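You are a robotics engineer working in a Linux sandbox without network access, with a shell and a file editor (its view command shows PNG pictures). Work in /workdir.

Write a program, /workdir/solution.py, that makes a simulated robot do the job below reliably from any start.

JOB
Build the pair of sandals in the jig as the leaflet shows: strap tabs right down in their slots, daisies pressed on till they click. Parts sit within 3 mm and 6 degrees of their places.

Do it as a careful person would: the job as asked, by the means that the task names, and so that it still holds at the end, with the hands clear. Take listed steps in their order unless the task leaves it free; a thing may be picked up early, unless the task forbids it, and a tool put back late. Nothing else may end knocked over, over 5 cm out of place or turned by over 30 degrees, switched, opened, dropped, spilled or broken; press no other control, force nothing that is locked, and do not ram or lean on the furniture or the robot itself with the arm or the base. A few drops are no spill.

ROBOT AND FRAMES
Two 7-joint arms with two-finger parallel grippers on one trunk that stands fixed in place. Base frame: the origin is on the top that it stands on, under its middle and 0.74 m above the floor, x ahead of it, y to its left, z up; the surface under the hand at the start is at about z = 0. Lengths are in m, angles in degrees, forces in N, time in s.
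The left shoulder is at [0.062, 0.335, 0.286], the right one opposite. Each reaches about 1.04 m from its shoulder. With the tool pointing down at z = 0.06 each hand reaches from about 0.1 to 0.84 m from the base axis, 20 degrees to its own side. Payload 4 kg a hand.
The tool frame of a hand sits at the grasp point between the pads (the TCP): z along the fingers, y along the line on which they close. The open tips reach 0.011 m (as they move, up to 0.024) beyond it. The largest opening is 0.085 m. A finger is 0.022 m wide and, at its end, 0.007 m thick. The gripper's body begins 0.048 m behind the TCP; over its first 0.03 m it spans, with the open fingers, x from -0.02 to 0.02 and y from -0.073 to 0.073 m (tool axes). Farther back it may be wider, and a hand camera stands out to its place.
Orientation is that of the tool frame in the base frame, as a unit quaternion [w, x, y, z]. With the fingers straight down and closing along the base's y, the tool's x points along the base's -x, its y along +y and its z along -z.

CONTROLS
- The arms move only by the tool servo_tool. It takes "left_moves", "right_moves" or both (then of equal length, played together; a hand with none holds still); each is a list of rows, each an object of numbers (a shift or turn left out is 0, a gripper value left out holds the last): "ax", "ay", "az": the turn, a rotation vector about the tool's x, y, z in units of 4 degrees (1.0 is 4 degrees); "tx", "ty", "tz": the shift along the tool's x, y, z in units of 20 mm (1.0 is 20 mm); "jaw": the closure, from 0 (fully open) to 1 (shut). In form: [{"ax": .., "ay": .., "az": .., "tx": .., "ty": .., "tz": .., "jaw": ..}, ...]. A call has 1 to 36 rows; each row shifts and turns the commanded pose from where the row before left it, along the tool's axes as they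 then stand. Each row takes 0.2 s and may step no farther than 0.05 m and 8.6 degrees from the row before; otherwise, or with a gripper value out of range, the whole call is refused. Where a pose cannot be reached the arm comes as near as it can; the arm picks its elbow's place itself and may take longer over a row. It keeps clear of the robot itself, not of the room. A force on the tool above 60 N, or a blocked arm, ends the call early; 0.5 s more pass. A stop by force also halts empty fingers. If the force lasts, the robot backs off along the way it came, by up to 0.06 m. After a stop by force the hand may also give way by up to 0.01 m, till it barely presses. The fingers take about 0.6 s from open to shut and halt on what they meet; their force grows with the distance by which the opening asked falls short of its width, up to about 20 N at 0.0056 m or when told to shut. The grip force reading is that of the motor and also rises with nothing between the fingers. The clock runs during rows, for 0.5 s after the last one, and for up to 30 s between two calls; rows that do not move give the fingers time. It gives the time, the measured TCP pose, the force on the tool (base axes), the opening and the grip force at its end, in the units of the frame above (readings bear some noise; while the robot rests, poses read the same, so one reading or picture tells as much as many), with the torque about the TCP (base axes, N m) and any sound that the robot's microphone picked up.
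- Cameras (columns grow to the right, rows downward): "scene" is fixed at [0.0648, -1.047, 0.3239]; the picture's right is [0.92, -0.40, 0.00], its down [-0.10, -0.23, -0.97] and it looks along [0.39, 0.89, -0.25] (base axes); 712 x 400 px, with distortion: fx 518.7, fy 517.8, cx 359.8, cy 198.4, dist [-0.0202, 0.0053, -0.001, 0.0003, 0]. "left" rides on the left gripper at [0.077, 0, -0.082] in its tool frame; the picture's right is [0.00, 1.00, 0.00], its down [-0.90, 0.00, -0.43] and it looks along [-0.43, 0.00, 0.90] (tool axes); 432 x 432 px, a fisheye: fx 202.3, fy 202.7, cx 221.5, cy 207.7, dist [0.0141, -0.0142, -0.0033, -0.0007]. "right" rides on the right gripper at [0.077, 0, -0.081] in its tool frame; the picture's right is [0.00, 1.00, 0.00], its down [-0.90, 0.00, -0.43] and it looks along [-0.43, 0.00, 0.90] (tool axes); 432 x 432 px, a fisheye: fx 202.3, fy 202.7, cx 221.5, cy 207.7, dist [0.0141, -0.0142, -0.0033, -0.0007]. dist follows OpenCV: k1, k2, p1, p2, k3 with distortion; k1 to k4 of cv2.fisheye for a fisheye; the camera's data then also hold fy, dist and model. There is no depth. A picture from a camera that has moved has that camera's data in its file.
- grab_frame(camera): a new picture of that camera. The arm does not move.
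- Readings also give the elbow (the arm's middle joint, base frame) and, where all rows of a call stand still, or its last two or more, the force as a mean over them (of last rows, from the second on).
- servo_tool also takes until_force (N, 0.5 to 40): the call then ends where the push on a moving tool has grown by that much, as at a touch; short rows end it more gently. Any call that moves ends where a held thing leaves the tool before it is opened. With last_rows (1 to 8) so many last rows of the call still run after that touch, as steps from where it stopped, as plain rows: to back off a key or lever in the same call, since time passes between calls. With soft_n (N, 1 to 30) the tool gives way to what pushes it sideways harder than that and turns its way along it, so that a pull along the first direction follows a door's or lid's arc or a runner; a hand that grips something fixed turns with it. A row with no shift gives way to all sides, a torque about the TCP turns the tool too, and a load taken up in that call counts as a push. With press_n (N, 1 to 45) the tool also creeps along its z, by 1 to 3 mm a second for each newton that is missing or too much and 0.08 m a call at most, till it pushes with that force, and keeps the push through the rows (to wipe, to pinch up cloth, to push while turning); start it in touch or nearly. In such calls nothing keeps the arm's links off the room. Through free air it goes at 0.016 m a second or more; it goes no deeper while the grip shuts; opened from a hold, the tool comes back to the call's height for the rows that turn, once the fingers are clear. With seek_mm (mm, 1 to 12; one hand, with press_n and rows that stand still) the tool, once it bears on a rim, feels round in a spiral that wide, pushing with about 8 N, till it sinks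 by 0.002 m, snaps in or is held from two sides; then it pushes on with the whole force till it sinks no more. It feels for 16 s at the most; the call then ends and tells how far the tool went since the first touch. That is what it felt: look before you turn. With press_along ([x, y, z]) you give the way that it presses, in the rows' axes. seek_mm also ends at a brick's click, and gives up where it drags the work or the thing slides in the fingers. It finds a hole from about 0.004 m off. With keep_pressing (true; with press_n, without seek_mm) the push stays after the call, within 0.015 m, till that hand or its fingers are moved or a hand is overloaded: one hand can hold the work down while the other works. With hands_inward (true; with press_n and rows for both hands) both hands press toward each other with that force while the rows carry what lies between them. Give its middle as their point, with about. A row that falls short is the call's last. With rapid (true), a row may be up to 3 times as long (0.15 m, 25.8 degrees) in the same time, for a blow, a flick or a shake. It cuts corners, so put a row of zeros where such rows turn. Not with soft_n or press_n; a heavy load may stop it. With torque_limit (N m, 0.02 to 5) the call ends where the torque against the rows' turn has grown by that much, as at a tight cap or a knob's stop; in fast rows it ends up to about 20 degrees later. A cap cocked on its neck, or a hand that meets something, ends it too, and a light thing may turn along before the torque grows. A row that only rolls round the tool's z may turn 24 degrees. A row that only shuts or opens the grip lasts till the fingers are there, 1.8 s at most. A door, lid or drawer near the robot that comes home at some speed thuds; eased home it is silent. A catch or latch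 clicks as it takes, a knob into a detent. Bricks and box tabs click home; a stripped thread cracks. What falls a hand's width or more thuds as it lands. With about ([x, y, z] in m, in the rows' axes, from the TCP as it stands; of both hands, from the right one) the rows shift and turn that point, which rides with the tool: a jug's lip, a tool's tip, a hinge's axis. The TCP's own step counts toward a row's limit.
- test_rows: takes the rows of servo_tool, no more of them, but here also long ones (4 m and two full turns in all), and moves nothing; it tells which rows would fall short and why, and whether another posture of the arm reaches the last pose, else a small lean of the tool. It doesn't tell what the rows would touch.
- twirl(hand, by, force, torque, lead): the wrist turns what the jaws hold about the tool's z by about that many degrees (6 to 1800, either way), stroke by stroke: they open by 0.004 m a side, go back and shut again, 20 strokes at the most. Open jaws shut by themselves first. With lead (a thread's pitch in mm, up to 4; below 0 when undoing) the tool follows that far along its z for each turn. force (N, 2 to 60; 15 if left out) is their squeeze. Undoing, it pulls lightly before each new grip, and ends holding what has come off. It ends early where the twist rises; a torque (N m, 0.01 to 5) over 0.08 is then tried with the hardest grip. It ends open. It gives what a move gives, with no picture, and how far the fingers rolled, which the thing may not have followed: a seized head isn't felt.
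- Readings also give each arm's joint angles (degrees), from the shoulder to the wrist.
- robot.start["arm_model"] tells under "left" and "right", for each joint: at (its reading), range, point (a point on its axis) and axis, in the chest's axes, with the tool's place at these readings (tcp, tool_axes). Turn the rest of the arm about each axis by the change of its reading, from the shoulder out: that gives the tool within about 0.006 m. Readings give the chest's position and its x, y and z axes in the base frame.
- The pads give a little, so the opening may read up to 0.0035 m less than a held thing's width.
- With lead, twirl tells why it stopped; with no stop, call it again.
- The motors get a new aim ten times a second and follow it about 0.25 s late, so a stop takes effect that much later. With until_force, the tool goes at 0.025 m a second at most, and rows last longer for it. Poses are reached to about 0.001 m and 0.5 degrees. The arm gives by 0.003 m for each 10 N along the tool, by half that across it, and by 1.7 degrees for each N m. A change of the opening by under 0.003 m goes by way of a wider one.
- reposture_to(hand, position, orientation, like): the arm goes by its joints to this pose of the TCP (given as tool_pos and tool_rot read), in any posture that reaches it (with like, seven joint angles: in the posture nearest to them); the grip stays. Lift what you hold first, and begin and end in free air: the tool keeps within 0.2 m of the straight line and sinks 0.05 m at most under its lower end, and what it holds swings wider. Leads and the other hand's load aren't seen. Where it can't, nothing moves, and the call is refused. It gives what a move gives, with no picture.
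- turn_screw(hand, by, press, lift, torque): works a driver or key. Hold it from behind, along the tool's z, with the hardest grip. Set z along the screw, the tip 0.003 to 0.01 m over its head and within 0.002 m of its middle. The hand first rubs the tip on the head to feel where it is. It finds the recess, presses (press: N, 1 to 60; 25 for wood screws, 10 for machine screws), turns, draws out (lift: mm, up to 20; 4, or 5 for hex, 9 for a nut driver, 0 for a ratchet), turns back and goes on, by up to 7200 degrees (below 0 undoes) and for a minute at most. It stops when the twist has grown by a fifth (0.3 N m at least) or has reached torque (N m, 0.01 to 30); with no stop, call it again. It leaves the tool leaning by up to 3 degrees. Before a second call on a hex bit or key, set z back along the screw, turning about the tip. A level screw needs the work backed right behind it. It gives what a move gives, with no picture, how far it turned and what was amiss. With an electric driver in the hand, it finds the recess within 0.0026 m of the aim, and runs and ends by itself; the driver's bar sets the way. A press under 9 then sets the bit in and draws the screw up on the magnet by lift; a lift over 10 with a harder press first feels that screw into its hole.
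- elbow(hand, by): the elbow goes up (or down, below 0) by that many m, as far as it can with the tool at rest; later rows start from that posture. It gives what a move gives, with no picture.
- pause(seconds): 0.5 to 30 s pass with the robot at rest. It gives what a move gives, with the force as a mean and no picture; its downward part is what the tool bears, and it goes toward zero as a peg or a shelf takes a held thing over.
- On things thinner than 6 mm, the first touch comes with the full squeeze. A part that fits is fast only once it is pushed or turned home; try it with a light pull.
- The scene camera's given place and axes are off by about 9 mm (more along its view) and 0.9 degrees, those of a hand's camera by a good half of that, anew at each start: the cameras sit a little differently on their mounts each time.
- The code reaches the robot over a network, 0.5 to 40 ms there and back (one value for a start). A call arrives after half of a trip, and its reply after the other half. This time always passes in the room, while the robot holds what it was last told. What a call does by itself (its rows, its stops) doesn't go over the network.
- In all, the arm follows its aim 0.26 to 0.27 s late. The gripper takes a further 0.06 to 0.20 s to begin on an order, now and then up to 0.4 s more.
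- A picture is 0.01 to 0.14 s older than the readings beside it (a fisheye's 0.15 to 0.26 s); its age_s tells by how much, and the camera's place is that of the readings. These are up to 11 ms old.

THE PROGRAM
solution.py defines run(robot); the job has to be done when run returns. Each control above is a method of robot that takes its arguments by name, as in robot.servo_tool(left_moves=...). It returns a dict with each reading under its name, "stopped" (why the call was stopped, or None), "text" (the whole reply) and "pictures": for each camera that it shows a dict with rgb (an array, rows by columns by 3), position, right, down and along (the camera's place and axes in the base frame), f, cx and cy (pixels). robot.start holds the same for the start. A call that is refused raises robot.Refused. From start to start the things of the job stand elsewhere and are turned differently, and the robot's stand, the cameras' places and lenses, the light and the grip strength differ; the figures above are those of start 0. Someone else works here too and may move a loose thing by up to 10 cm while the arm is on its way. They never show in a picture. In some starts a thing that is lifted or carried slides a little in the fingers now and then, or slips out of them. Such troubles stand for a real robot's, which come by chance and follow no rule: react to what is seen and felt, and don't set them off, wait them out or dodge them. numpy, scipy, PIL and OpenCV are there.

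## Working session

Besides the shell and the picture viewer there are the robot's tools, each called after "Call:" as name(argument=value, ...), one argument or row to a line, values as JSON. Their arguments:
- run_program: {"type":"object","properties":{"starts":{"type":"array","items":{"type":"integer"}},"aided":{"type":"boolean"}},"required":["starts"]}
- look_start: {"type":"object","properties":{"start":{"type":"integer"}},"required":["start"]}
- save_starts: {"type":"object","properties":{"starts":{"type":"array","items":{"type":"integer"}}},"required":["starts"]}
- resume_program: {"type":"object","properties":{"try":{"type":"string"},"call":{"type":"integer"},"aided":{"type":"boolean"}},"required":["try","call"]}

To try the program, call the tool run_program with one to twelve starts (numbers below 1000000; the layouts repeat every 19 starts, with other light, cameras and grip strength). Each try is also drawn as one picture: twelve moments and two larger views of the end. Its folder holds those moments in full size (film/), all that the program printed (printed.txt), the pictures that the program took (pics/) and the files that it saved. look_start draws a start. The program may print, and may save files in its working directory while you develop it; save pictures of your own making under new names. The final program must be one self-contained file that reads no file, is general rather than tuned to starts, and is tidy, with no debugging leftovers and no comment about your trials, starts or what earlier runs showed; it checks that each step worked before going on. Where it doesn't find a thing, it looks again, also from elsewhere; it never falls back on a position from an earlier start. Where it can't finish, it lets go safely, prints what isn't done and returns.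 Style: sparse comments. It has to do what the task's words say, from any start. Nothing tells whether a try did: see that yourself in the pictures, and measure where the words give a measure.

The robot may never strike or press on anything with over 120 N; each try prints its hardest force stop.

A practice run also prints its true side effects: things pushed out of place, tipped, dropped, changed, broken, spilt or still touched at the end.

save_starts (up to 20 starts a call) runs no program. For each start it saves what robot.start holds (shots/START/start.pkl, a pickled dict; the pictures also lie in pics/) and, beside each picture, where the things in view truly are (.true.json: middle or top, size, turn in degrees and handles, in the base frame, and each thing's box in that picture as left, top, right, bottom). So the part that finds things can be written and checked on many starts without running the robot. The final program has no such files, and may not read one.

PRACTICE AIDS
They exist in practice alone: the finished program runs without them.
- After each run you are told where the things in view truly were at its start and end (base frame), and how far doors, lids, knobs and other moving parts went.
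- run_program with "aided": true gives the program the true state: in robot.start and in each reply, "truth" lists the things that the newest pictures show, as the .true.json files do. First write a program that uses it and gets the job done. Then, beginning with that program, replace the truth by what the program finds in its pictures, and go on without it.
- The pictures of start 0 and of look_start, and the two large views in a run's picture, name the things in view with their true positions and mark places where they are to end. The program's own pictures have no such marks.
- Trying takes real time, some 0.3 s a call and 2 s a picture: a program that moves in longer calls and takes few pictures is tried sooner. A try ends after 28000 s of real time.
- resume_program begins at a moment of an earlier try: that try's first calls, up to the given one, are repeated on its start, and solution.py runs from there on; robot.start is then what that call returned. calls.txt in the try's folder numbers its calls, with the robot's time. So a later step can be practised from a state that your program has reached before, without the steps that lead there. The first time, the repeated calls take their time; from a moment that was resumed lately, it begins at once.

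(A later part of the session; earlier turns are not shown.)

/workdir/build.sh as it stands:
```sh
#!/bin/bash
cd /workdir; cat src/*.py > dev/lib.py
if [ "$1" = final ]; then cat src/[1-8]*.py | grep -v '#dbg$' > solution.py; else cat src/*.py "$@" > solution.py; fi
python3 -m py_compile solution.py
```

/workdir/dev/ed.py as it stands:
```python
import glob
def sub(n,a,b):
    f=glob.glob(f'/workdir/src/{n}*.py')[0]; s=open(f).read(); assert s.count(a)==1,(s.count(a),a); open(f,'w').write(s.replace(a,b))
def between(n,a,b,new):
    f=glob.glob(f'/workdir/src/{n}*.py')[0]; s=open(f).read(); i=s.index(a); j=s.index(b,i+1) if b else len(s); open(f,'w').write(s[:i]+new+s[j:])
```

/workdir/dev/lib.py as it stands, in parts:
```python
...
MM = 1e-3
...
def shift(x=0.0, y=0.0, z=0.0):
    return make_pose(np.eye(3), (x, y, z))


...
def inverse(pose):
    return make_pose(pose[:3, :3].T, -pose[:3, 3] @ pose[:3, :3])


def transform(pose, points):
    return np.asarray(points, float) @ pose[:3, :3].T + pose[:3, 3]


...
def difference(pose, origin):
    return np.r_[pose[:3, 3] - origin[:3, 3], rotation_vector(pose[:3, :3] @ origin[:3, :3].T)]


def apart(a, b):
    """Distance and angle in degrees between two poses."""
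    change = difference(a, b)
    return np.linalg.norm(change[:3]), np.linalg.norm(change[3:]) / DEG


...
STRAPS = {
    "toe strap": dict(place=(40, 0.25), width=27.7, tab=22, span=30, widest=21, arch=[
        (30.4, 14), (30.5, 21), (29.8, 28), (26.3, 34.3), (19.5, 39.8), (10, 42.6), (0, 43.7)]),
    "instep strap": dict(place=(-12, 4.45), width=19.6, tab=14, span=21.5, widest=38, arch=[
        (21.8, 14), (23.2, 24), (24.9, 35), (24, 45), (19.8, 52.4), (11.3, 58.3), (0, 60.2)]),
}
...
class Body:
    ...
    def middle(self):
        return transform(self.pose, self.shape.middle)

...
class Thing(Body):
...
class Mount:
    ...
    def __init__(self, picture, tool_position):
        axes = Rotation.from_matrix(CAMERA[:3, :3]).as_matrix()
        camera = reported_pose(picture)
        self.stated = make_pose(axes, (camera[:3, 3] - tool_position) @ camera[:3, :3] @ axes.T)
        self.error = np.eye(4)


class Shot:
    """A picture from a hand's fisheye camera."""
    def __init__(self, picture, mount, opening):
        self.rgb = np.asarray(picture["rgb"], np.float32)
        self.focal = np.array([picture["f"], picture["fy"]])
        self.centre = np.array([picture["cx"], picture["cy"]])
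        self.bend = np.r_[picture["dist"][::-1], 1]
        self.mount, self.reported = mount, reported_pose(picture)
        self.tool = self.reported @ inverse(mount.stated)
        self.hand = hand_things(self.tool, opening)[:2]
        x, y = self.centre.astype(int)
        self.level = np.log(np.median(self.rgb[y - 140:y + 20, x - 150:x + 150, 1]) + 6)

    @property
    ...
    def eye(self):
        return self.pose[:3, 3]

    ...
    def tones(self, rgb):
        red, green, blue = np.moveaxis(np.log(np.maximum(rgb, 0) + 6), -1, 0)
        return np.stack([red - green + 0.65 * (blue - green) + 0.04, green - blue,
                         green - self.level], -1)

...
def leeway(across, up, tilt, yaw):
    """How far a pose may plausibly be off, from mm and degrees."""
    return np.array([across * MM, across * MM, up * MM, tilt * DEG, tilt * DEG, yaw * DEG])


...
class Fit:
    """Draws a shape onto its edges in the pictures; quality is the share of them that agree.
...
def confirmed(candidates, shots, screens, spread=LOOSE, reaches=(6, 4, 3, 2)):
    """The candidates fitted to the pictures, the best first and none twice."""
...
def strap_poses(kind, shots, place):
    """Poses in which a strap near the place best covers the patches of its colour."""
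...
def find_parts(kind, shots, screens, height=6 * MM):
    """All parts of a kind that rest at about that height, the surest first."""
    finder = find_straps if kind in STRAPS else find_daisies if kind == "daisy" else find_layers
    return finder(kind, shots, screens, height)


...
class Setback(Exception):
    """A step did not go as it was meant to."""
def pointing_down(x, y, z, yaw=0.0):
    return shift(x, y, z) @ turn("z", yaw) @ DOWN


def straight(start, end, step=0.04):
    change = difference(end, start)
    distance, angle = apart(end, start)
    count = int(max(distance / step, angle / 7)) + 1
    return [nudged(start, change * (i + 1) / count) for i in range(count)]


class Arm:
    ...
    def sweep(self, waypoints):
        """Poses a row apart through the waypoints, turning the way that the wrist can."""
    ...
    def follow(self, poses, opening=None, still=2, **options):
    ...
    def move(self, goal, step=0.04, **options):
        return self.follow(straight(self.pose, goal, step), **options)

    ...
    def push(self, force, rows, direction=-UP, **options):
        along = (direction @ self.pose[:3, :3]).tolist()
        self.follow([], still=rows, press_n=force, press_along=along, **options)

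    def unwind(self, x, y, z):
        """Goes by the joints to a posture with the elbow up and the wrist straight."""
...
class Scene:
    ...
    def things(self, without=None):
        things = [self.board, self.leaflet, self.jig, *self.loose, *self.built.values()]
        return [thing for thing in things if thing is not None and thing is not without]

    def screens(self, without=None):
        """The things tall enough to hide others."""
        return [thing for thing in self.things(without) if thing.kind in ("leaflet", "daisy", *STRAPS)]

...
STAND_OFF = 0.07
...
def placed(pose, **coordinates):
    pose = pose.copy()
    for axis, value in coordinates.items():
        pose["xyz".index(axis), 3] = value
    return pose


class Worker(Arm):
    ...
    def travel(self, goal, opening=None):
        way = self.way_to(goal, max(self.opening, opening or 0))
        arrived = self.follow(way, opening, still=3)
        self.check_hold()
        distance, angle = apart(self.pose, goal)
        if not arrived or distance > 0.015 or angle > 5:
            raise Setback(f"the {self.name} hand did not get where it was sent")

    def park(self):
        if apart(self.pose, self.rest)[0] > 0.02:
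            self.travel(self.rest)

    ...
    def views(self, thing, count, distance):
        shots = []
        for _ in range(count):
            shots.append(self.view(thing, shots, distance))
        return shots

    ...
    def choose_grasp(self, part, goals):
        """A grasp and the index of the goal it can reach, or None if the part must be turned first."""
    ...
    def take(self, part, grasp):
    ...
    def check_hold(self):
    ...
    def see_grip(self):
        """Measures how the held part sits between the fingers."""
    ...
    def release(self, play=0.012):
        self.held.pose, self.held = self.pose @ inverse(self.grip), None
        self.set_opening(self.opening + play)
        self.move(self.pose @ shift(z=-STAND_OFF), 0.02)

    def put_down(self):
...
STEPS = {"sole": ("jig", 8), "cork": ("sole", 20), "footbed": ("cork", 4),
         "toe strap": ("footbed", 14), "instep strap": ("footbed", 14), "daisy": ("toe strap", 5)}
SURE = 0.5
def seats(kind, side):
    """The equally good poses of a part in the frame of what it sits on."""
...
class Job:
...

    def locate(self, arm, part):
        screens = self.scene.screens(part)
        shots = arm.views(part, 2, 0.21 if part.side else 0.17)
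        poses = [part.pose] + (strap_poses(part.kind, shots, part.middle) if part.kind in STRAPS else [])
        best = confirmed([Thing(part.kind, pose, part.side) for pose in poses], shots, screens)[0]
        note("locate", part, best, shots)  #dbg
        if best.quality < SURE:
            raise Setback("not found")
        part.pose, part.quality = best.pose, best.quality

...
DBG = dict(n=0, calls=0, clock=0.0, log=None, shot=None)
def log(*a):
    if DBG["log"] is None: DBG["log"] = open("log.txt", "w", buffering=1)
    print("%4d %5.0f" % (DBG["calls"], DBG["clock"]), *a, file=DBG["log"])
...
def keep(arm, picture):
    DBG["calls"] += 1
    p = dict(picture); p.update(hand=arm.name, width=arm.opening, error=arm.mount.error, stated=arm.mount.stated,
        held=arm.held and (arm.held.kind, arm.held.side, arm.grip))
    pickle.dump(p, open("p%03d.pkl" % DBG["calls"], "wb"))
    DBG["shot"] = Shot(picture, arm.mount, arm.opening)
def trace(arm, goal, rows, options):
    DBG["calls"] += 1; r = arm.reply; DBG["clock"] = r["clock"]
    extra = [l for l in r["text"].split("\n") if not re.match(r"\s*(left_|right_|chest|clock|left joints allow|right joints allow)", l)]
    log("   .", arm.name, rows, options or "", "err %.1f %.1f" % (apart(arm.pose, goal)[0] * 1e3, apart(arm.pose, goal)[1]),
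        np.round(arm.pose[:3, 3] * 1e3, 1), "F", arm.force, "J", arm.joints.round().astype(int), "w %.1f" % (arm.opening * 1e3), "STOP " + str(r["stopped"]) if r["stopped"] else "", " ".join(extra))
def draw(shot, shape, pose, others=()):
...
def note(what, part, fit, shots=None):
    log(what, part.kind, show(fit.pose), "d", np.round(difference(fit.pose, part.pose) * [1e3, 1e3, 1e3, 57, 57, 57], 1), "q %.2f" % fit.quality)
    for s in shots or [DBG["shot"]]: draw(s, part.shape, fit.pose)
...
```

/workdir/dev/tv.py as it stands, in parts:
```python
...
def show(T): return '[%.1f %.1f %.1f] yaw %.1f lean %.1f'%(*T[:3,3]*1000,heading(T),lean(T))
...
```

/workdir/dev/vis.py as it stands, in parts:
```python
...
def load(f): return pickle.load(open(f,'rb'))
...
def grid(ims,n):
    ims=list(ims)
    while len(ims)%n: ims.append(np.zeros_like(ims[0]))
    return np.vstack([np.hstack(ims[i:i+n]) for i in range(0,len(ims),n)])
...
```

Call:
run_program(
  starts=[7],
)

```text
start 7: the program crashed; ended at 268 s after 137 calls; force stops 0; side effects: none; picture: runs/009_start7/film.png
truly, at the start (base frame, m): sandal jig middle [0.336, -0.11, 0.019], turned -90.0 degrees; left rubber sole middle [0.344, 0.179, 0.023], turned -90.0 degrees; left cork platform middle [0.312, 0.059, 0.017], turned -91.0 degrees; left footbed middle [0.343, 0.342, 0.013], turned -67.0 degrees; toe strap middle [0.479, 0.285, 0.035], turned -95.0 degrees; instep strap middle [0.557, 0.147, 0.031], turned 107.0 degrees; right rubber sole middle [0.344, -0.294, 0.023], turned -90.0 degrees; right cork platform middle [0.267, -0.553, 0.017], turned 65.0 degrees; right footbed middle [0.246, -0.399, 0.014], turned -96.0 degrees; toe strap middle [0.557, -0.374, 0.026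], turned -96.0 degrees; instep strap middle [0.47, -0.51, 0.04], turned 101.0 degrees; daisy middle [0.484, 0.003, 0.014], turned -155.0 degrees; daisy middle [0.434, -0.409, 0.014], turned -18.0 degrees; sandal leaflet middle [0.644, -0.11, 0.133], turned -90.0 degrees; sandal board middle [0.374, -0.11, 0.013], turned -90.0 degrees
truly, at the end (base frame, m): sandal jig middle [0.336, -0.11, 0.019], turned -90.0 degrees; left rubber sole middle [0.339, -0.054, 0.035], turned -90.0 degrees; left cork platform middle [0.339, -0.054, 0.037], turned -90.0 degrees; left footbed middle [0.402, 0.416, 0.005], turned -69.0 degrees; toe strap middle [0.479, 0.285, 0.035], turned -95.0 degrees; instep strap middle [0.557, 0.147, 0.031], turned 107.0 degrees; right rubber sole middle [0.34, -0.166, 0.035], turned -91.0 degrees; right cork platform middle [0.34, -0.166, 0.037], turned -91.0 degrees; right footbed middle [0.246, -0.399, 0.014], turned -96.0 degrees; toe strap middle [0.557, -0.374, 0.026], turned -96.0 degrees; instep strap middle [0.47, -0.51, 0.04], turned 101.0 degrees; daisy middle [0.484, 0.003, 0.014], turned -155.0 degrees; daisy middle [0.434, -0.409, 0.014], turned -18.0 degrees
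Traceback (most recent call last):
  File "solution.py", line 1446, in run
    job.mount(kind, side)
    ~~~~~~~~~^^^^^^^^^^^^
  File "solution.py", line 1411, in mount
    index = self.fetch(arm, part, [base.pose @ seat for seat in seats(kind, side)])
  File "solution.py", line 1398, in fetch
    arm.take(part, grasp)
    ~~~~~~~~^^^^^^^^^^^^^
  File "solution.py", line 1272, in take
    raise Setback(f"the fingers did not close on the {part.kind}")
<run_path>.Setback: the fingers did not close on the footbed
```

```bash
cd /workdir && awk '$1>=39' runs/009_start7/log.txt | grep -v -E '^ *[0-9]+ +[0-9]+ +\. (left|right) [0-9]+  err [^A-Z]*F [^A-Z]*J [^A-Za-z]*w [0-9. ]*$' | cut -c1-260; tail -8 runs/009_start7/log.txt | cut -c1-200; cat > dev/sheet.py <<'E'
import sys,glob,cv2,numpy as np
from vis import grid
run=glob.glob(f'/workdir/runs/{sys.argv[1]}*')[0]; lo,hi=int(sys.argv[2]),int(sys.argv[3]); k=int(sys.argv[4]) if len(sys.argv)>4 else 240
fs=[f for f in sorted(glob.glob(run+'/d*.jpg')) if lo<=int(f.split('/')[-1][1:].split('_')[0])<=hi]
cv2.imwrite('/workdir/v/a.png',grid([cv2.resize(cv2.imread(f),(k,k),interpolation=cv2.INTER_AREA) for f in fs],min(len(fs),max(4,1600//k))))
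E
python3 dev/sheet.py 009 30 105 200
```

```text
  39   106 hover sole [343.6 178.6 8.6] yaw 0.1 lean 0.5 d [-0.1 -0.2  0.   0.  -0.2 -0.2] q 0.96
  40   110    . left 4 {'until_force': 5} err 0.8 0.4 [317.4 183.3  39.8] F [ 0.   0.4 -0.3] J [ 35  30   8 134 -16  17 -15] w 75.0  
  41   111    . left 3 {'until_force': 5} err 0.6 0.5 [316.1 182.8  30.1] F [0.4 0.  1.6] J [ 35  31   7 135 -17  14 -14] w 75.0  
  42   113 width 0.0567 0.057 off -0.6 -0.7
  45   116 grip [ 0.9 -0.2  0.8  0.1 -0.5 -0.3] q 0.87
  45   116 base jig [339.0 -110.3 8.9] yaw 0.3 lean 0.0 d [-0.4 -0.2 -0.   0.   0.   0.1] q 0.94
  47   118 grip [ 0.1  0.   0.1 -0.  -0.1  0. ] q 0.82
  48   119 above [ 1.7  0.4 11.  -0.2 -0.3  0.1]
  49   121    . left 7 {'until_force': 5} err 3.6 0.3 [310.8 -51.4  42.5] F [0.4 0.8 0.3] J [ 68  41  16 105 -17  36 -44] w 56.7 STOP stopped in row 6 (left hand): the force on the tool changed by as much as was asked; the commanded pose now lies on the row's 
  49   121 down [ 1.  -0.4 -0.4  0.1 -0.3 -0. ] [0.4 0.8 0.3]
  50   124    . left 10 {'press_n': 20, 'press_along': [-0.015994353993040455, -0.0002719040178816878, 0.9998720451680556]} err 0.3 0.4 [310.9 -51.6  42.3] F [-2.6  5.8 20.3] J [ 68  40  16 105 -17  36 -44] w 56.7  
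  50   124 pressed [ 1.2 -0.7 -0.4 -0.2 -0.6 -0. ] [-2.6  5.8 20.3]
  55   130 seated sole [337.7 -56.1 20.4] yaw 0.3 lean 1.2 d [-1.  -1.2 -0.5 -1.2 -0.1 -0. ] q 0.88
  55   130 ===== sole -1
  60   140 locate sole [344.8 -294.7 8.6] yaw 0.1 lean 0.3 d [ 0.   0.  -0.3 -0.2  0.   0. ] q 0.96
  60   140 grasp cost 0.8 tilt 10->10 open 75 0
  62   142 hover sole [344.4 -294.4 8.6] yaw 0.1 lean 0.3 d [-0.4  0.3  0.1  0.   0.  -0. ] q 0.97
  63   146    . right 4 {'until_force': 5} err 1.1 0.3 [ 321.6 -299.4   41. ] F [ 0.6  0.7 -0.6] J [ 18  32  18 131 -21  30  15] w 75.1  
  64   147    . right 3 {'until_force': 5} err 1.0 0.3 [ 319.1 -298.9   32.5] F [ 0.  -0.6  0.5] J [ 17  33  16 132 -22  28  16] w 75.1  
  65   148 width 0.0568 0.057 off -0.1 -1.5
  68   151 grip [-0.5  0.4  0.7 -0.4 -0.9  0.5] q 0.15
  68   151 base jig [338.9 -109.9 8.9] yaw 0.1 lean 0.0 d [-0.1  0.4 -0.  -0.  -0.  -0.2] q 0.49
  70   153 grip [-0.3  0.   0.1 -0.1  0.1 -0. ] q 0.14
  71   154 above [-0.8  0.6 11.6  0.2 -0.2  0.4]
  72   156    . right 8 {'until_force': 5} err 3.5 0.5 [ 314.3 -170.1   44.6] F [ 0.6 -0.8  0.4] J [ 39  33  16 126 -25  33  -4] w 56.8 STOP stopped in row 7 (right hand): the force on the tool changed by as much as was asked; the commanded pose now lies on th
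  72   156 down [-0.1 -0.7 -0.7  0.   0.5 -0.2] [ 0.6 -0.8  0.4]
  73   159    . right 10 {'press_n': 20, 'press_along': [0.16764764155757866, 0.011431476185425268, 0.9857807005781781]} err 0.1 0.4 [ 314.3 -170.    44.5] F [-2.2 -1.1 18.8] J [ 39  33  16 126 -25  33  -4] w 56.8  
  73   159 pressed [ 0.  -0.6 -0.7 -0.1  0.1 -0.2] [-2.2 -1.1 18.8]
  78   166 seated sole [340.0 -165.9 20.2] yaw 0.1 lean 0.4 d [ 1.  -0.6 -0.7 -0.4  0.   0. ] q 0.87
  78   166 ===== cork 1
  83   176 locate cork [311.2 58.7 8.5] yaw -0.6 lean 0.6 d [ 0.1 -0.7  0.4 -0.4 -0.1  0.1] q 0.87
  83   176 grasp cost 0.0 tilt 1->0 open 75 0
  85   180 hover cork [311.4 58.6 8.5] yaw -0.6 lean 0.6 d [ 0.3 -0.1  0.   0.1  0.1 -0.1] q 0.87
  86   183    . left 4 {'until_force': 5} err 0.7 0.3 [284.7  63.9  40. ] F [ 0.1 -0.7 -0.9] J [ 59  33  13 125 -18  23 -32] w 74.6  
  87   184    . left 3 {'until_force': 5} err 1.1 0.4 [283.8  62.3  30.3] F [ 0.3 -0.1  0.6] J [ 57  34  11 125 -19  22 -31] w 74.6  
  88   186 width 0.0564 0.057 off -0.7 -1.0
  91   189 grip [ 2.3 -0.3 -0.5  0.4  0.2 -0.9] q 0.76
  91   189 base sole [338.2 -55.1 21.0] yaw 0.4 lean 0.0 d [-0.5 -0.2  0.  -0.   0.   0.1] q 0.89
  93   191 grip [-0.  0. -0.  0. -0. -0.] q 0.82
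  94   192 above [ 1.5  0.7 21.8  0.6 -0.1 -0.1]
  95   194    . left 11 {'until_force': 5} err 22.0 0.4 [310.5 -49.8  68.1] F [-0.6  0.6  0.4] J [ 68  38  18 104 -17  41 -42] w 56.4 STOP stopped in row 5 (left hand): the force on the tool changed by as much as was asked; the commanded pose now lies on the r
  95   194 down [ 2.1  1.2 17.8  0.3  0.  -0.1] [-0.6  0.6  0.4]
  96   196    . left 10 {'press_n': 20, 'press_along': [0.0040234005133235155, -0.001951709195329896, 0.9999900014897781]} err 18.9 0.5 [310.4 -49.8  49.2] F [-3.8  4.6 19.4] J [ 68  40  17 105 -18  38 -42] w 56.4  
  96   196 pressed [ 2.1  1.3 -0.9  0.1 -0.2  0.2] [-3.8  4.6 19.4]
 101   203 seated cork [338.4 -54.6 28.1] yaw 0.3 lean 0.3 d [ 0.1  0.5 -0.8 -0.3 -0.1 -0.1] q 0.88
 101   203 ===== cork -1
 106   213 locate cork [267.3 -552.7 9.0] yaw 155.3 lean 0.5 d [-0.4 -0.2  0.4 -1.9  0.4  0. ] q 0.83
 106   213 grasp cost 1.2 tilt 1->0 open 75 0
 108   216 hover cork [267.3 -552.8 8.9] yaw 155.3 lean 0.5 d [-0.  -0.1 -0.1  0.1 -0.1  0. ] q 0.83
 109   219    . right 4 {'until_force': 5} err 2.2 0.2 [ 292.1 -560.4   41.6] F [ 0.1  0.  -0.9] J [-23  33  29 130 -38  25  57] w 75.3  
 110   220    . right 3 {'until_force': 5} err 1.7 0.4 [ 293.7 -558.5   30.1] F [ 1.1 -0.5  0. ] J [-24  35  28 130 -40  23  58] w 75.3  
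 111   222 width 0.0567 0.057 off -0.6 -0.4
 114   231 grip [-1.7  0.2 -0.2  1.  -0.4 -0.3] q 0.76
 114   231 base sole [339.8 -165.7 20.9] yaw -0.2 lean 0.0 d [ 0.8 -0.4 -0.  -0.  -0.  -0.3] q 0.86
 116   233 grip [-0.  -0.  -0.   0.3  0.  -0. ] q 0.75
 117   234 above [ 0.3 -0.  22.9 -0.1 -0.1  0.3]
 118   236    . right 11 {'until_force': 5} err 3.9 0.4 [ 311.5 -169.7   49.8] F [-0.8  0.7  1.3] J [ 20  29 -15 133  20  19 126] w 56.7 STOP stopped in row 10 (right hand): the force on the tool changed by as much as was asked; the commanded pose now lies on 
 118   236 down [-0.2  0.2 -0.1 -0.2 -0.2 -0.2] [-0.8  0.7  1.3]
 119   239    . right 10 {'press_n': 20, 'press_along': [-0.002478322175886925, -0.019938501634393518, 0.9997981366614803]} err 1.5 0.4 [ 311.6 -169.7   48.3] F [-3.4  0.  17.5] J [ 21  29 -14 134  20  18 125] w 56.7  
 119   239 pressed [ 0.   0.2 -1.4 -0.4 -0.5 -0.1] [-3.4  0.  17.5]
 124   246 seated cork [339.8 -165.6 29.0] yaw -0.8 lean 0.5 d [-0.   0.1  0.1  0.5  0.  -0.6] q 0.87
 124   246 ===== footbed 1
 129   256 locate footbed [342.5 341.0 8.4] yaw 22.8 lean 9.6 d [ 0.4 -0.4  0.7 -1.2 -0.8 -0.1] q 0.97
 129   256 grasp cost 0.7 tilt 10->0 open 75 0
 131   259 hover footbed [342.5 341.1 8.2] yaw 22.7 lean 9.6 d [-0.   0.  -0.2 -0.   0.1 -0.1] q 0.89
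 132   263    . left 4 {'until_force': 5} err 3.3 0.2 [319.2 340.3  38.8] F [-1.3 -0.2 -0.1] J [ -1  30  16 140 -52  22  41] w 75.3  
 133   264    . left 3 {'until_force': 5} err 0.4 0.3 [315.9 338.3  30.1] F [-0.6 -0.8 -0.3] J [ -5  31  12 141 -56  19  45] w 75.3  
 134   266    . left 2  err 3.4 0.5 [315.5 339.2  33.4] F [ 0.4 -0.7  0.5] J [ -4  30  12 141 -56  19  45] w 0.0 STOP stopped in row 2 (left hand): the held thing left the tool; the commanded pose is now the measured one stopped in row 2 (left hand): the held 
 134   266 width 0.0 0.057 off -0.1 -0.3
 129   256 grasp cost 0.7 tilt 10->0 open 75 0
 130   259    . left 11  err 1.1 0.3 [315.9 348.7  99.6] F [ 0.2  0.5 -0.1] J [  8  19  28 137 -32  34  23] w 75.3  
 131   259 hover footbed [342.5 341.1 8.2] yaw 22.7 lean 9.6 d [-0.   0.  -0.2 -0.   0.1 -0.1] q 0.89
 132   263    . left 4 {'until_force': 5} err 3.3 0.2 [319.2 340.3  38.8] F [-1.3 -0.2 -0.1] J [ -1  30  16 140 -52  22  41] w 75.3  
 133   264    . left 3 {'until_force': 5} err 0.4 0.3 [315.9 338.3  30.1] F [-0.6 -0.8 -0.3] J [ -5  31  12 141 -56  19  45] w 75.3  
 134   266    . left 2  err 3.4 0.5 [315.5 339.2  33.4] F [ 0.4 -0.7  0.5] J [ -4  30  12 141 -56  19  45] w 0.0 STOP stopped in row 2 (left hand): the held thing left the tool; the commanded pose is 
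 134   266 width 0.0 0.057 off -0.1 -0.3
 135   268    . left 2  err 0.3 0.1 [315.7 339.3  33.2] F [-0.1 -0.6  0.3] J [ -5  30  12 141 -56  19  45] w 74.8  
```

View /workdir/v/a.png

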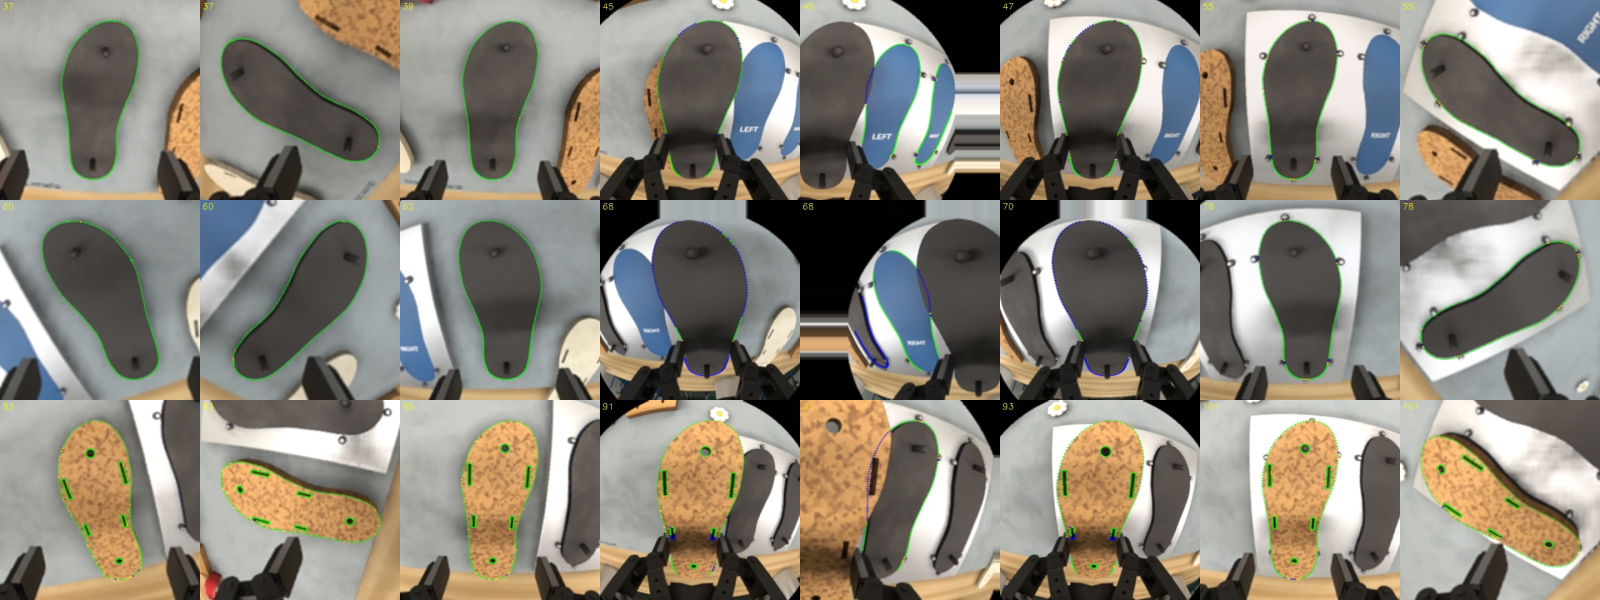

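```bash
cd /workdir && grep -m1 'STOP' runs/009_start7/log.txt | cut -c120-; cat > dev/x1.py <<'E'

def run(robot):
    job=Job(robot); arm=job.arms[1]
    arm.move(placed(arm.pose, x=0.4, z=0.36)); arm.unwind(0.38,0.33,0.3)
    cmd=pointing_down(0.38,0.33,0.3,0)
    def e(): return np.round(difference(arm.pose,cmd)*[1e3,1e3,1e3,57,57,57],1)
    def go(goal,n=2,step=None):
        nonlocal cmd
        arm.pose=cmd; arm.follow(straight(cmd,goal,step) if step else arm.sweep([cmd,goal]),still=0); cmd=goal; out=[e()]
        for i in range(n): arm.follow([],still=1); out.append(e()[:3])
        log('E',*out,arm.joints[2])
    log('E',e())
    A=pointing_down(0.33,0.03,0.12,0)
    go(A,4); A=shift(0,-0.085,-0.018)@A; go(A,4)
    for d in ((1,0,0),(1,0,0),(-1,0,0),(-1,0,0),(0,1,0),(0,-1,0),(0,-1,0),(.5,.5,0),(0,0,-2),(0,0,-2),(0,0,2)): go(shift(*np.array(d)*MM)@cmd,1)
    go(shift(z=-0.015)@cmd,2,0.003); go(shift(z=0.015)@cmd,2,0.003); go(shift(z=-0.015)@cmd,2,0.003)
    go(pointing_down(0.33,0.2,0.1,20),4); go(pointing_down(0.55,0.3,0.12,70),4); go(A,4)
    go(shift(z=-0.015)@cmd,2,0.003);go(shift(y=0.085)@cmd,2,0.01);go(shift(y=-0.085)@cmd,2,0.01);go(shift(z=-0.015)@cmd,2,0.003)
E
./build.sh dev/x1.py
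```

```text
4] w 56.7 STOP stopped in row 6 (left hand): the force on the tool changed by as much as was asked; the commanded pose now lies on the row's line, as far along as the tool got stopped in row 6 (left hand): the force on the tool changed by as much as was asked; the commanded pose now lies on the row's line, as far along as the tool got
```

Call:
run_program(
  starts=[7],
  aided=true,
)

```text
start 7: the program ran to its end; ended at 76 s after 71 calls; force stops 0; side effects: none; picture: runs/010_start7/film.png
truly, at the start (base frame, m): sandal jig middle [0.336, -0.11, 0.019], turned -90.0 degrees; left rubber sole middle [0.344, 0.179, 0.023], turned -90.0 degrees; left cork platform middle [0.312, 0.059, 0.017], turned -91.0 degrees; left footbed middle [0.343, 0.342, 0.013], turned -67.0 degrees; toe strap middle [0.479, 0.285, 0.035], turned -95.0 degrees; instep strap middle [0.557, 0.147, 0.031], turned 107.0 degrees; right rubber sole middle [0.344, -0.294, 0.023], turned -90.0 degrees; right cork platform middle [0.267, -0.553, 0.017], turned 65.0 degrees; right footbed middle [0.246, -0.399, 0.014], turned -96.0 degrees; toe strap middle [0.557, -0.374, 0.026], turned -96.0 degrees; instep strap middle [0.47, -0.51, 0.04], turned 101.0 degrees; daisy middle [0.484, 0.003, 0.014], turned -155.0 degrees; daisy middle [0.434, -0.409, 0.014], turned -18.0 degrees; sandal leaflet middle [0.644, -0.11, 0.133], turned -90.0 degrees; sandal board middle [0.374, -0.11, 0.013], turned -90.0 degrees
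truly, at the end (base frame, m): sandal jig middle [0.336, -0.11, 0.019], turned -90.0 degrees; left rubber sole middle [0.344, 0.179, 0.023], turned -90.0 degrees; left cork platform middle [0.312, 0.059, 0.017], turned -91.0 degrees; left footbed middle [0.343, 0.342, 0.013], turned -67.0 degrees; toe strap middle [0.479, 0.285, 0.035], turned -95.0 degrees; instep strap middle [0.557, 0.147, 0.031], turned 107.0 degrees; right rubber sole middle [0.344, -0.294, 0.023], turned -90.0 degrees; right cork platform middle [0.267, -0.553, 0.017], turned 65.0 degrees; right footbed middle [0.246, -0.399, 0.014], turned -96.0 degrees; toe strap middle [0.557, -0.374, 0.026], turned -96.0 degrees; instep strap middle [0.47, -0.51, 0.04], turned 101.0 degrees; daisy middle [0.484, 0.003, 0.014], turned -155.0 degrees; daisy middle [0.434, -0.409, 0.014], turned -18.0 degrees; sandal board middle [0.374, -0.11, 0.013], turned -90.0 degrees; sandal leaflet middle [0.644, -0.11, 0.133], turned -90.0 degrees
```

```bash
cd /workdir && grep ' E ' runs/010_start7/log.txt | tr -s ' '
```

```text
 2 10 E [ 0.2 0. 0. -0.1 0.1 0.1]
 7 16 E [-1.6 -0.2 -0.1 0. 0.1 0.1] [-1.6 0.3 0.2] [-1.5 0.3 0.2] [-1.6 0.3 0.2] [-1.6 0.2 0.2] -12.6
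 12 20 E [-2. 1. 0.3 0. 0.1 -0. ] [-2. 1.1 0.3] [-1.9 1. 0.3] [-1.9 1. 0.3] [-1.9 1. 0.3] -11.3
 14 21 E [-1. 1.5 0.1 -0.1 0.1 -0. ] [-0.9 1.6 -0.1] -11.3
 16 23 E [-1.3 0.5 -0.1 -0.1 0.1 0.1] [-1.4 0.6 -0.2] -11.3
 18 24 E [-0.4 0.6 -0.1 -0.1 0.1 0.1] [-0.4 0.6 -0.2] -11.3
 20 26 E [-0.7 0.4 0.2 -0.1 0.1 0.1] [-0.6 0.4 0.2] -11.3
 22 27 E [-0.8 0.2 0.1 -0.1 0.1 0.1] [-0.8 0.1 0.1] -11.3
 24 29 E [-0.4 0.1 0.1 -0.1 0.1 0.1] [-0.5 0.2 0.1] -11.3
 26 30 E [-0.9 -0.4 0.3 -0.1 0.1 0.1] [-0.9 -0.3 0.2] -11.3
 28 32 E [-0.5 -0.6 0.2 -0.1 0.1 0.1] [-0.7 -0.6 0.1] -11.3
 30 33 E [-0.3 -0.4 -0.3 -0.1 0.1 0.1] [-0.3 -0.6 -0.1] -11.2
 32 35 E [-0.7 0.1 -0.3 -0.1 0.1 0.1] [-0.6 -0.1 -0.2] -11.2
 34 36 E [-0.6 -0.8 0.2 -0.1 0.1 0.1] [-0.7 -0.6 0. ] -11.2
 37 39 E [-0.8 0.6 -1.2 0. 0.1 0.1] [-0.8 0.4 -0.8] [-0.8 0.5 -0.8] -10.8
 40 43 E [-0.4 0. 0.2 -0.1 0.1 0.1] [-0.4 0.1 0.1] [-0.4 0.2 0. ] -11.1
 43 46 E [-0.4 0.7 -0.4 0. 0.1 0.1] [-0.3 0.5 -0.1] [-0.3 0.5 0. ] -10.7
 48 51 E [-2.6 -0.9 -1.3 -0.1 -0. -0.1] [-2.6 -1. -1.7] [-2.6 -1.1 -1.7] [-2.6 -1.1 -1.7] [-2.6 -1.1 -1.7] -5.9
 53 56 E [-0.8 -1.3 1.2 -0.2 0. 0. ] [-1. -1.7 1. ] [-0.9 -1.7 1.2] [-0.9 -1.7 1.1] [-0.9 -1.7 1.1] 7.5
 58 62 E [-2.1 -0.6 -0.2 0. -0.3 -0.2] [-1.7 -0.4 0.3] [-1.7 -0.4 0.2] [-1.7 -0.3 0.2] [-1.7 -0.4 0.2] -11.6
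 61 65 E [-1.5 0.3 0.2 -0.1 -0.3 -0.1] [-1.5 0.3 0.1] [-1.5 0.2 0.2] -11.2
 64 69 E [ 0.3 -0.8 1.3 -0.2 -0.2 -0.1] [ 0.3 -1. 1.2] [ 0.2 -1. 1.1] -11.4
 67 73 E [-1. -0.1 0.5 0. -0.2 -0.1] [-1. 0.2 0.5] [-0.9 0.1 0.6] -10.5
 70 76 E [-0.1 -0.1 -0.5 -0.1 -0.3 -0.1] [-0.5 -0.2 -0.6] [-0.5 -0.2 -0.5] -10.1
```

```bash
cd /workdir && cat >> dev/tv.py <<'E'
class M0: pass
def pic(run,n):
    p=load(glob.glob(f'/workdir/runs/{run}*/p{n:03d}.pkl')[0]); m=M0(); m.error,m.stated=p['error'],p['stated']; s=Shot(p,m,p['width']); s.held=p['held']; s.name=p['hand']; return s
def pics(run): return sorted(int(f.split('/')[-1][1:-4]) for f in glob.glob(f'/workdir/runs/{run}*/p[0-9]*.pkl'))
E
python3 - <<'E'
import sys;sys.path.insert(0,'dev')
from tv import *
for n in pics('009'):
    s=pic('009',n); t=s.tones(s.rgb); g=s.rgb[...,1]
    m=(abs(t[...,0])<0.1)&(abs(t[...,1])<0.1)&(g>100)&(g<200); w=(t[...,1]>0.25)&(g>80)
    print(n,s.name[0],'lvl %.0f board %.0f wood %.0f p50/70/90'%(np.exp(s.level)-6,np.median(g[m]),np.median(g[w])),np.percentile(g[g>25],[50,70,90]),end=' | ' if n%2 else '\n')
E
```

```text
3 l lvl 168 board 181 wood 174 p50/70/90 [138. 172. 195.] | 6 r lvl 154 board 158 wood 153 p50/70/90 [144. 162. 196.]
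9 l lvl 153 board 163 wood 162 p50/70/90 [149. 173. 224.] | 11 l lvl 179 board 179 wood 178 p50/70/90 [152. 187. 237.] | 13 l lvl 150 board 174 wood 161 p50/70/90 [151. 179. 235.] | 15 l lvl 158 board 159 wood 152 p50/70/90 [141. 162. 219.] | 17 l lvl 185 board 180 wood 184 p50/70/90 [161. 189. 215.] | 19 l lvl 170 board 176 wood 168 p50/70/90 [138. 169. 189.] | 22 r lvl 155 board 165 wood 153 p50/70/90 [147. 169. 215.]
24 r lvl 141 board 156 wood 149 p50/70/90 [130. 156. 194.]
26 r lvl 157 board 166 wood 151 p50/70/90 [140. 166. 213.]
28 r lvl 139 board 149 wood 140 p50/70/90 [130. 148. 186.]
30 r lvl 146 board 150 wood 145 p50/70/90 [136. 152. 172.]
32 r lvl 154 board 156 wood 150 p50/70/90 [134. 155. 177.]
35 l lvl 167 board 174 wood 175 p50/70/90 [160. 178. 196.] | 37 l lvl 140 board 149 wood 146 p50/70/90 [133. 151. 171.] | 39 l lvl 153 board 167 wood 161 p50/70/90 [148. 168. 187.] | 45 l lvl 118 board 180 wood 157 p50/70/90 [133. 174. 197.] | 47 l lvl 106 board 170 wood 141 p50/70/90 [120. 164. 213.] | 53 l lvl 130 board 166 wood 141 p50/70/90 [140. 164. 202.] | 55 l lvl 160 board 175 wood 159 p50/70/90 [144. 173. 219.] | 58 r lvl 152 board 156 wood 154 p50/70/90 [147. 162. 194.]
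60 r lvl 127 board 157 wood 151 p50/70/90 [132. 159. 208.]
62 r lvl 133 board 152 wood 159 p50/70/90 [140. 157. 185.]
68 r lvl 74 board 145 wood 156 p50/70/90 [100. 139. 173.]
70 r lvl 80 board 163 wood 165 p50/70/90 [ 89. 162. 216.]
76 r lvl 137 board 159 wood 156 p50/70/90 [146. 165. 218.]
78 r lvl 150 board 172 wood 159 p50/70/90 [147. 170. 209.]
81 l lvl 162 board 175 wood 159 p50/70/90 [155. 177. 201.] | 83 l lvl 155 board 178 wood 164 p50/70/90 [150. 178. 221.] | 85 l lvl 164 board 176 wood 163 p50/70/90 [162. 182. 204.] | 91 l lvl 156 board 178 wood 154 p50/70/90 [155. 175. 195.] | 93 l lvl 157 board 180 wood 152 p50/70/90 [159. 180. 201.] | 99 l lvl 179 board 186 wood 167 p50/70/90 [177. 194. 216.] | 101 l lvl 175 board 185 wood 168 p50/70/90 [166. 189. 216.] | 104 r lvl 148 board 168 wood 144 p50/70/90 [139. 158. 177.]
106 r lvl 132 board 160 wood 138 p50/70/90 [126. 144. 162.]
108 r lvl 144 board 168 wood 142 p50/70/90 [137. 155. 175.]
114 r lvl 137 board 152 wood 157 p50/70/90 [144. 166. 204.]
116 r lvl 133 board 146 wood 141 p50/70/90 [139. 157. 197.]
122 r lvl 136 board 149 wood 138 p50/70/90 [141. 155. 192.]
124 r lvl 167 board 176 wood 158 p50/70/90 [165. 180. 223.]
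127 l lvl 171 board 177 wood 173 p50/70/90 [162. 177. 194.] | 129 l lvl 162 board 164 wood 153 p50/70/90 [153. 165. 176.] | 131 l lvl 164 board 165 wood 161 p50/70/90 [153. 167. 188.] | 
```

```bash
cd /workdir && python3 - <<'E'
import sys;sys.path.insert(0,'dev')
from ed import *
sub('20','''        self.error = np.eye(4)
''','''        self.error = np.eye(4)
        self.levels = []
''')
sub('20','''        self.level = np.log(np.median(self.rgb[y - 140:y + 20, x - 150:x + 150, 1]) + 6)
''','''        mount.levels.append(np.log(np.median(self.rgb[y - 140:y + 20, x - 150:x + 150, 1]) + 6))
''')
sub('20','green - self.level]','green - float(np.median(self.mount.levels[:8]))]')
sub('90','stated=arm.mount.stated,','stated=arm.mount.stated, levels=arm.mount.levels,')
sub('90','''    DBG["shot"] = Shot(picture, arm.mount, arm.opening)
''','''    DBG["shot"] = Shot(picture, arm.mount, arm.opening); arm.mount.levels.pop()
''')
sub('90','options or ""','{k: v for k, v in options.items() if k != "press_along"} or ""')
sub('90','''"STOP " + str(r["stopped"]) if r["stopped"] else "", " ".join(extra))''','''re.sub("; the commanded pose[a-z ,']*| \\\\((left|right) hand\\\\)", "", " ".join(extra)).replace("the force on the tool changed by as much as was asked", "touch"))''')
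sub('60','''    def park(self):''','''    def align(self, pose):
        """Brings the held part to the pose, as closely as the arm's scatter allows."""
        skin = self.held.shape.skin
        for _ in range(4):
            self.move(pose @ self.grip, 5 * MM, still=0)
            self.check_hold()
            misses = (transform(self.held.pose, skin) - transform(pose, skin)) * (1, 1, 0.4)
            if np.linalg.norm(misses, axis=1).max() < 0.6 * MM:
                return

    def park(self):''')
sub('60','self.follow(way, opening, still=3)','self.follow(way, opening)')
between('70','    def locate','def run','''    def spot(self, part, shots, heights):
        """Looks for the part all over the pictures and moves it to the likeliest place."""
        twins = [thing for thing in self.scene.things(part) if thing.kind == part.kind]
        found = [thing for height in heights
                 for thing in find_parts(part.kind, shots, [self.scene.leaflet], height)
                 if thing.side == part.side and thing.quality > 0.3
                 and all(np.linalg.norm(thing.middle - twin.middle) > 0.025 for twin in twins)]
        log("spot", [(show(thing.pose), "%.2f" % thing.quality) for thing in found])  #dbg
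        if found:
            part.pose = max(found, key=lambda thing: thing.quality).pose
        return bool(found)

    def locate(self, arm, part):
        for attempt in range(4):
            shots = arm.views(part, 2, 0.21 if part.side else 0.17)
            poses = [part.pose] + (strap_poses(part.kind, shots, part.middle) if part.kind in STRAPS else [])
            best = confirmed([Thing(part.kind, pose, part.side) for pose in poses], shots, self.scene.screens(part))[0]
            note("locate", part, best, shots)  #dbg
            if best.quality > SURE:
                part.pose, part.quality = best.pose, best.quality
                return
            if attempt or not self.spot(part, shots, (0.006, 0.035)):
                self.spot(part, arm.views(part, 3, 0.33), (0.006, 0.03, 0.052))
        raise Setback(f"the {part.kind} is not to be found")

    def insert(self, arm, base, seat, side):
        scene, part = self.scene, arm.held
        depth = STEPS[part.kind][1] * MM
        tool = shift(z=depth + 0.022) @ base.pose @ seat @ arm.grip
        aside = 0.085 * side * scene.jig.pose[:3, 1] if part.side else -0.03 * tool[:3, 0]
        arm.travel(shift(*aside) @ tool)
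        shot = arm.see_grip()
        fit = Fit(base.shape, [shot], base.pose, leeway(10, 0.1, 0.1, 10), others=scene.screens(base) + [part])
        note("base", base, fit, [shot])  #dbg
        base.pose = fit.pose
        goal = base.pose @ seat
        arm.travel(shift(z=depth + 0.01) @ goal @ arm.grip)
        arm.move(shift(z=depth + 3 * MM) @ goal @ arm.grip, 2 * MM)
        arm.see_grip()
        arm.align(shift(z=depth + 2 * MM) @ goal)
        def off(): return np.round(difference(arm.pose @ inverse(arm.grip), goal) * [1e3, 1e3, 1e3, 57, 57, 57], 1)  #dbg
        log("above", off())  #dbg
        arm.move(shift(z=-4 * MM) @ goal @ arm.grip, 3 * MM, until_force=5)
        log("down", off(), arm.force)  #dbg
        for f in (6, 12, 20):
            arm.push(f, 6)
            log("pressed", off(), arm.force)  #dbg
        if not part.side:
            arm.see_grip()
            arm.move(shift(z=6 * MM) @ goal @ arm.grip, 1 * MM, until_force=4)
            log("pulled", off(), arm.force)  #dbg
            arm.push(20, 8)
            log("pressed", off(), arm.force)  #dbg
        arm.release()
        part.pose = goal

    def mount(self, kind, side):
        scene = self.scene
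        base = scene.built.get((STEPS[kind][0], side), scene.jig)
        parts = [part for part in scene.loose if part.kind == kind and part.side in (0, side)]
        part = max(parts, key=lambda part: side * part.middle[1])
        for _ in range(6):
            arm = self.arms[1 if part.middle[1] > (scene.jig.middle[1] - 0.2 * side) else -1]
            try:
                arm.partner.park()
                self.locate(arm, part)
                goals = [base.pose @ seat for seat in seats(kind, side)]
                if apart(part.pose, goals[0])[0] < 3 * MM:
                    scene.loose.remove(part)
                    scene.built[kind, side] = part
                    return
                grasp, index = arm.choose_grasp(part, goals)
                arm.take(part, grasp)
                if index is None:
                    arm.put_down()
                else:
                    self.insert(arm, base, seats(kind, side)[index], side)
            except Setback as setback:
                log("SETBACK", setback)  #dbg
                if arm.held:
                    raise
                arm.move(arm.pose @ shift(z=-STAND_OFF))
        raise Setback("gave up")


''')
E
sed -i "s/m.error,m.stated=p\['error'\],p\['stated'\];/m.error,m.stated,m.levels=p['error'],p['stated'],p.get('levels',[]);/" dev/tv.py
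cat > L <<'E'
#!/bin/bash
# L run [from to] : log without plain moves
awk -v a=${2:-0} -v b=${3:-9999} '$1>=a && $1<=b' /workdir/runs/$1*/log.txt | grep -v -E '^ *[0-9]+ +[0-9]+ +\. .* w [0-9. -]*$' | sed -E 's/ J \[[^]]*\]//' | tr -s ' ' | cut -c1-${W:-220}
E
chmod +x L; ./build.sh
```

```text
(no output)
```

Call:
run_program(
  starts=[7,14],
)

```text
start 7: the program crashed; ended at 207 s after 116 calls; force stops 0; side effects: none; picture: runs/011_start7/film.png
truly, at the start (base frame, m): sandal jig middle [0.336, -0.11, 0.019], turned -90.0 degrees; left rubber sole middle [0.344, 0.179, 0.023], turned -90.0 degrees; left cork platform middle [0.312, 0.059, 0.017], turned -91.0 degrees; left footbed middle [0.343, 0.342, 0.013], turned -67.0 degrees; toe strap middle [0.479, 0.285, 0.035], turned -95.0 degrees; instep strap middle [0.557, 0.147, 0.031], turned 107.0 degrees; right rubber sole middle [0.344, -0.294, 0.023], turned -90.0 degrees; right cork platform middle [0.267, -0.553, 0.017], turned 65.0 degrees; right footbed middle [0.246, -0.399, 0.014], turned -96.0 degrees; toe strap middle [0.557, -0.374, 0.026], turned -96.0 degrees; instep strap middle [0.47, -0.51, 0.04], turned 101.0 degrees; daisy middle [0.484, 0.003, 0.014], turned -155.0 degrees; daisy middle [0.434, -0.409, 0.014], turned -18.0 degrees; sandal leaflet middle [0.644, -0.11, 0.133], turned -90.0 degrees; sandal board middle [0.374, -0.11, 0.013], turned -90.0 degrees
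truly, at the end (base frame, m): sandal jig middle [0.336, -0.11, 0.019], turned -90.0 degrees; left rubber sole middle [0.339, -0.056, 0.035], turned -90.0 degrees; left cork platform middle [0.312, 0.059, 0.017], turned -91.0 degrees; left footbed middle [0.343, 0.342, 0.013], turned -67.0 degrees; toe strap middle [0.479, 0.285, 0.035], turned -95.0 degrees; instep strap middle [0.557, 0.147, 0.031], turned 107.0 degrees; right rubber sole middle [0.34, -0.164, 0.035], turned -90.0 degrees; right cork platform middle [0.267, -0.553, 0.017], turned 65.0 degrees; right footbed middle [0.246, -0.399, 0.014], turned -96.0 degrees; toe strap middle [0.557, -0.374, 0.026], turned -96.0 degrees; instep strap middle [0.47, -0.51, 0.04], turned 101.0 degrees; daisy middle [0.484, 0.003, 0.014], turned -155.0 degrees; daisy middle [0.434, -0.409, 0.014], turned -18.0 degrees; sandal board middle [0.374, -0.11, 0.013], turned -90.0 degrees; sandal leaflet middle [0.644, -0.11, 0.133], turned -90.0 degrees
Traceback (most recent call last):
  File "solution.py", line 1486, in run
    job.mount(kind, side)
    ~~~~~~~~~^^^^^^^^^^^^
  File "solution.py", line 1477, in mount
    raise Setback("gave up")
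<run_path>.Setback: gave up

start 14: the program crashed; ended at 205 s after 107 calls; force stops 0; side effects: none; picture: runs/011_start14/film.png
truly, at the start (base frame, m): sandal jig middle [0.336, -0.16, 0.019], turned -90.0 degrees; left rubber sole middle [0.344, 0.129, 0.023], turned -90.0 degrees; left cork platform middle [0.344, 0.024, 0.017], turned -90.0 degrees; left footbed middle [0.39, 0.325, 0.011], turned 140.0 degrees; toe strap middle [0.573, 0.129, 0.026], turned -140.0 degrees; instep strap middle [0.473, 0.046, 0.04], turned 67.0 degrees; right rubber sole middle [0.344, -0.344, 0.023], turned -90.0 degrees; right cork platform middle [0.289, -0.629, 0.016], turned -2.0 degrees; right footbed middle [0.344, -0.449, 0.014], turned -90.0 degrees; toe strap middle [0.509, -0.38, 0.037], turned -90.0 degrees; instep strap middle [0.602, -0.477, 0.031], turned -170.0 degrees; daisy middle [0.671, 0.178, 0.005], turned 114.0 degrees; daisy middle [0.598, -0.415, 0.005], turned -41.0 degrees; sandal leaflet middle [0.644, -0.16, 0.133], turned -90.0 degrees; sandal board middle [0.374, -0.16, 0.013], turned -90.0 degrees
truly, at the end (base frame, m): sandal jig middle [0.336, -0.16, 0.019], turned -90.0 degrees; left rubber sole middle [0.339, -0.105, 0.035], turned -90.0 degrees; left cork platform middle [0.344, 0.024, 0.017], turned -90.0 degrees; left footbed middle [0.39, 0.325, 0.011], turned 140.0 degrees; toe strap middle [0.573, 0.129, 0.026], turned -140.0 degrees; instep strap middle [0.473, 0.046, 0.04], turned 67.0 degrees; right rubber sole middle [0.34, -0.215, 0.035], turned -90.0 degrees; right cork platform middle [0.29, -0.629, 0.016], turned -2.0 degrees; right footbed middle [0.344, -0.449, 0.014], turned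 -90.0 degrees; toe strap middle [0.509, -0.38, 0.037], turned -90.0 degrees; instep strap middle [0.602, -0.477, 0.031], turned -170.0 degrees; daisy middle [0.671, 0.178, 0.005], turned 114.0 degrees; daisy middle [0.598, -0.415, 0.005], turned -41.0 degrees; sandal board middle [0.374, -0.16, 0.013], turned -90.0 degrees; sandal leaflet middle [0.644, -0.16, 0.133], turned -90.0 degrees
Traceback (most recent call last):
  File "solution.py", line 1486, in run
    job.mount(kind, side)
    ~~~~~~~~~^^^^^^^^^^^^
  File "solution.py", line 1477, in mount
    raise Setback("gave up")
<run_path>.Setback: gave up
```

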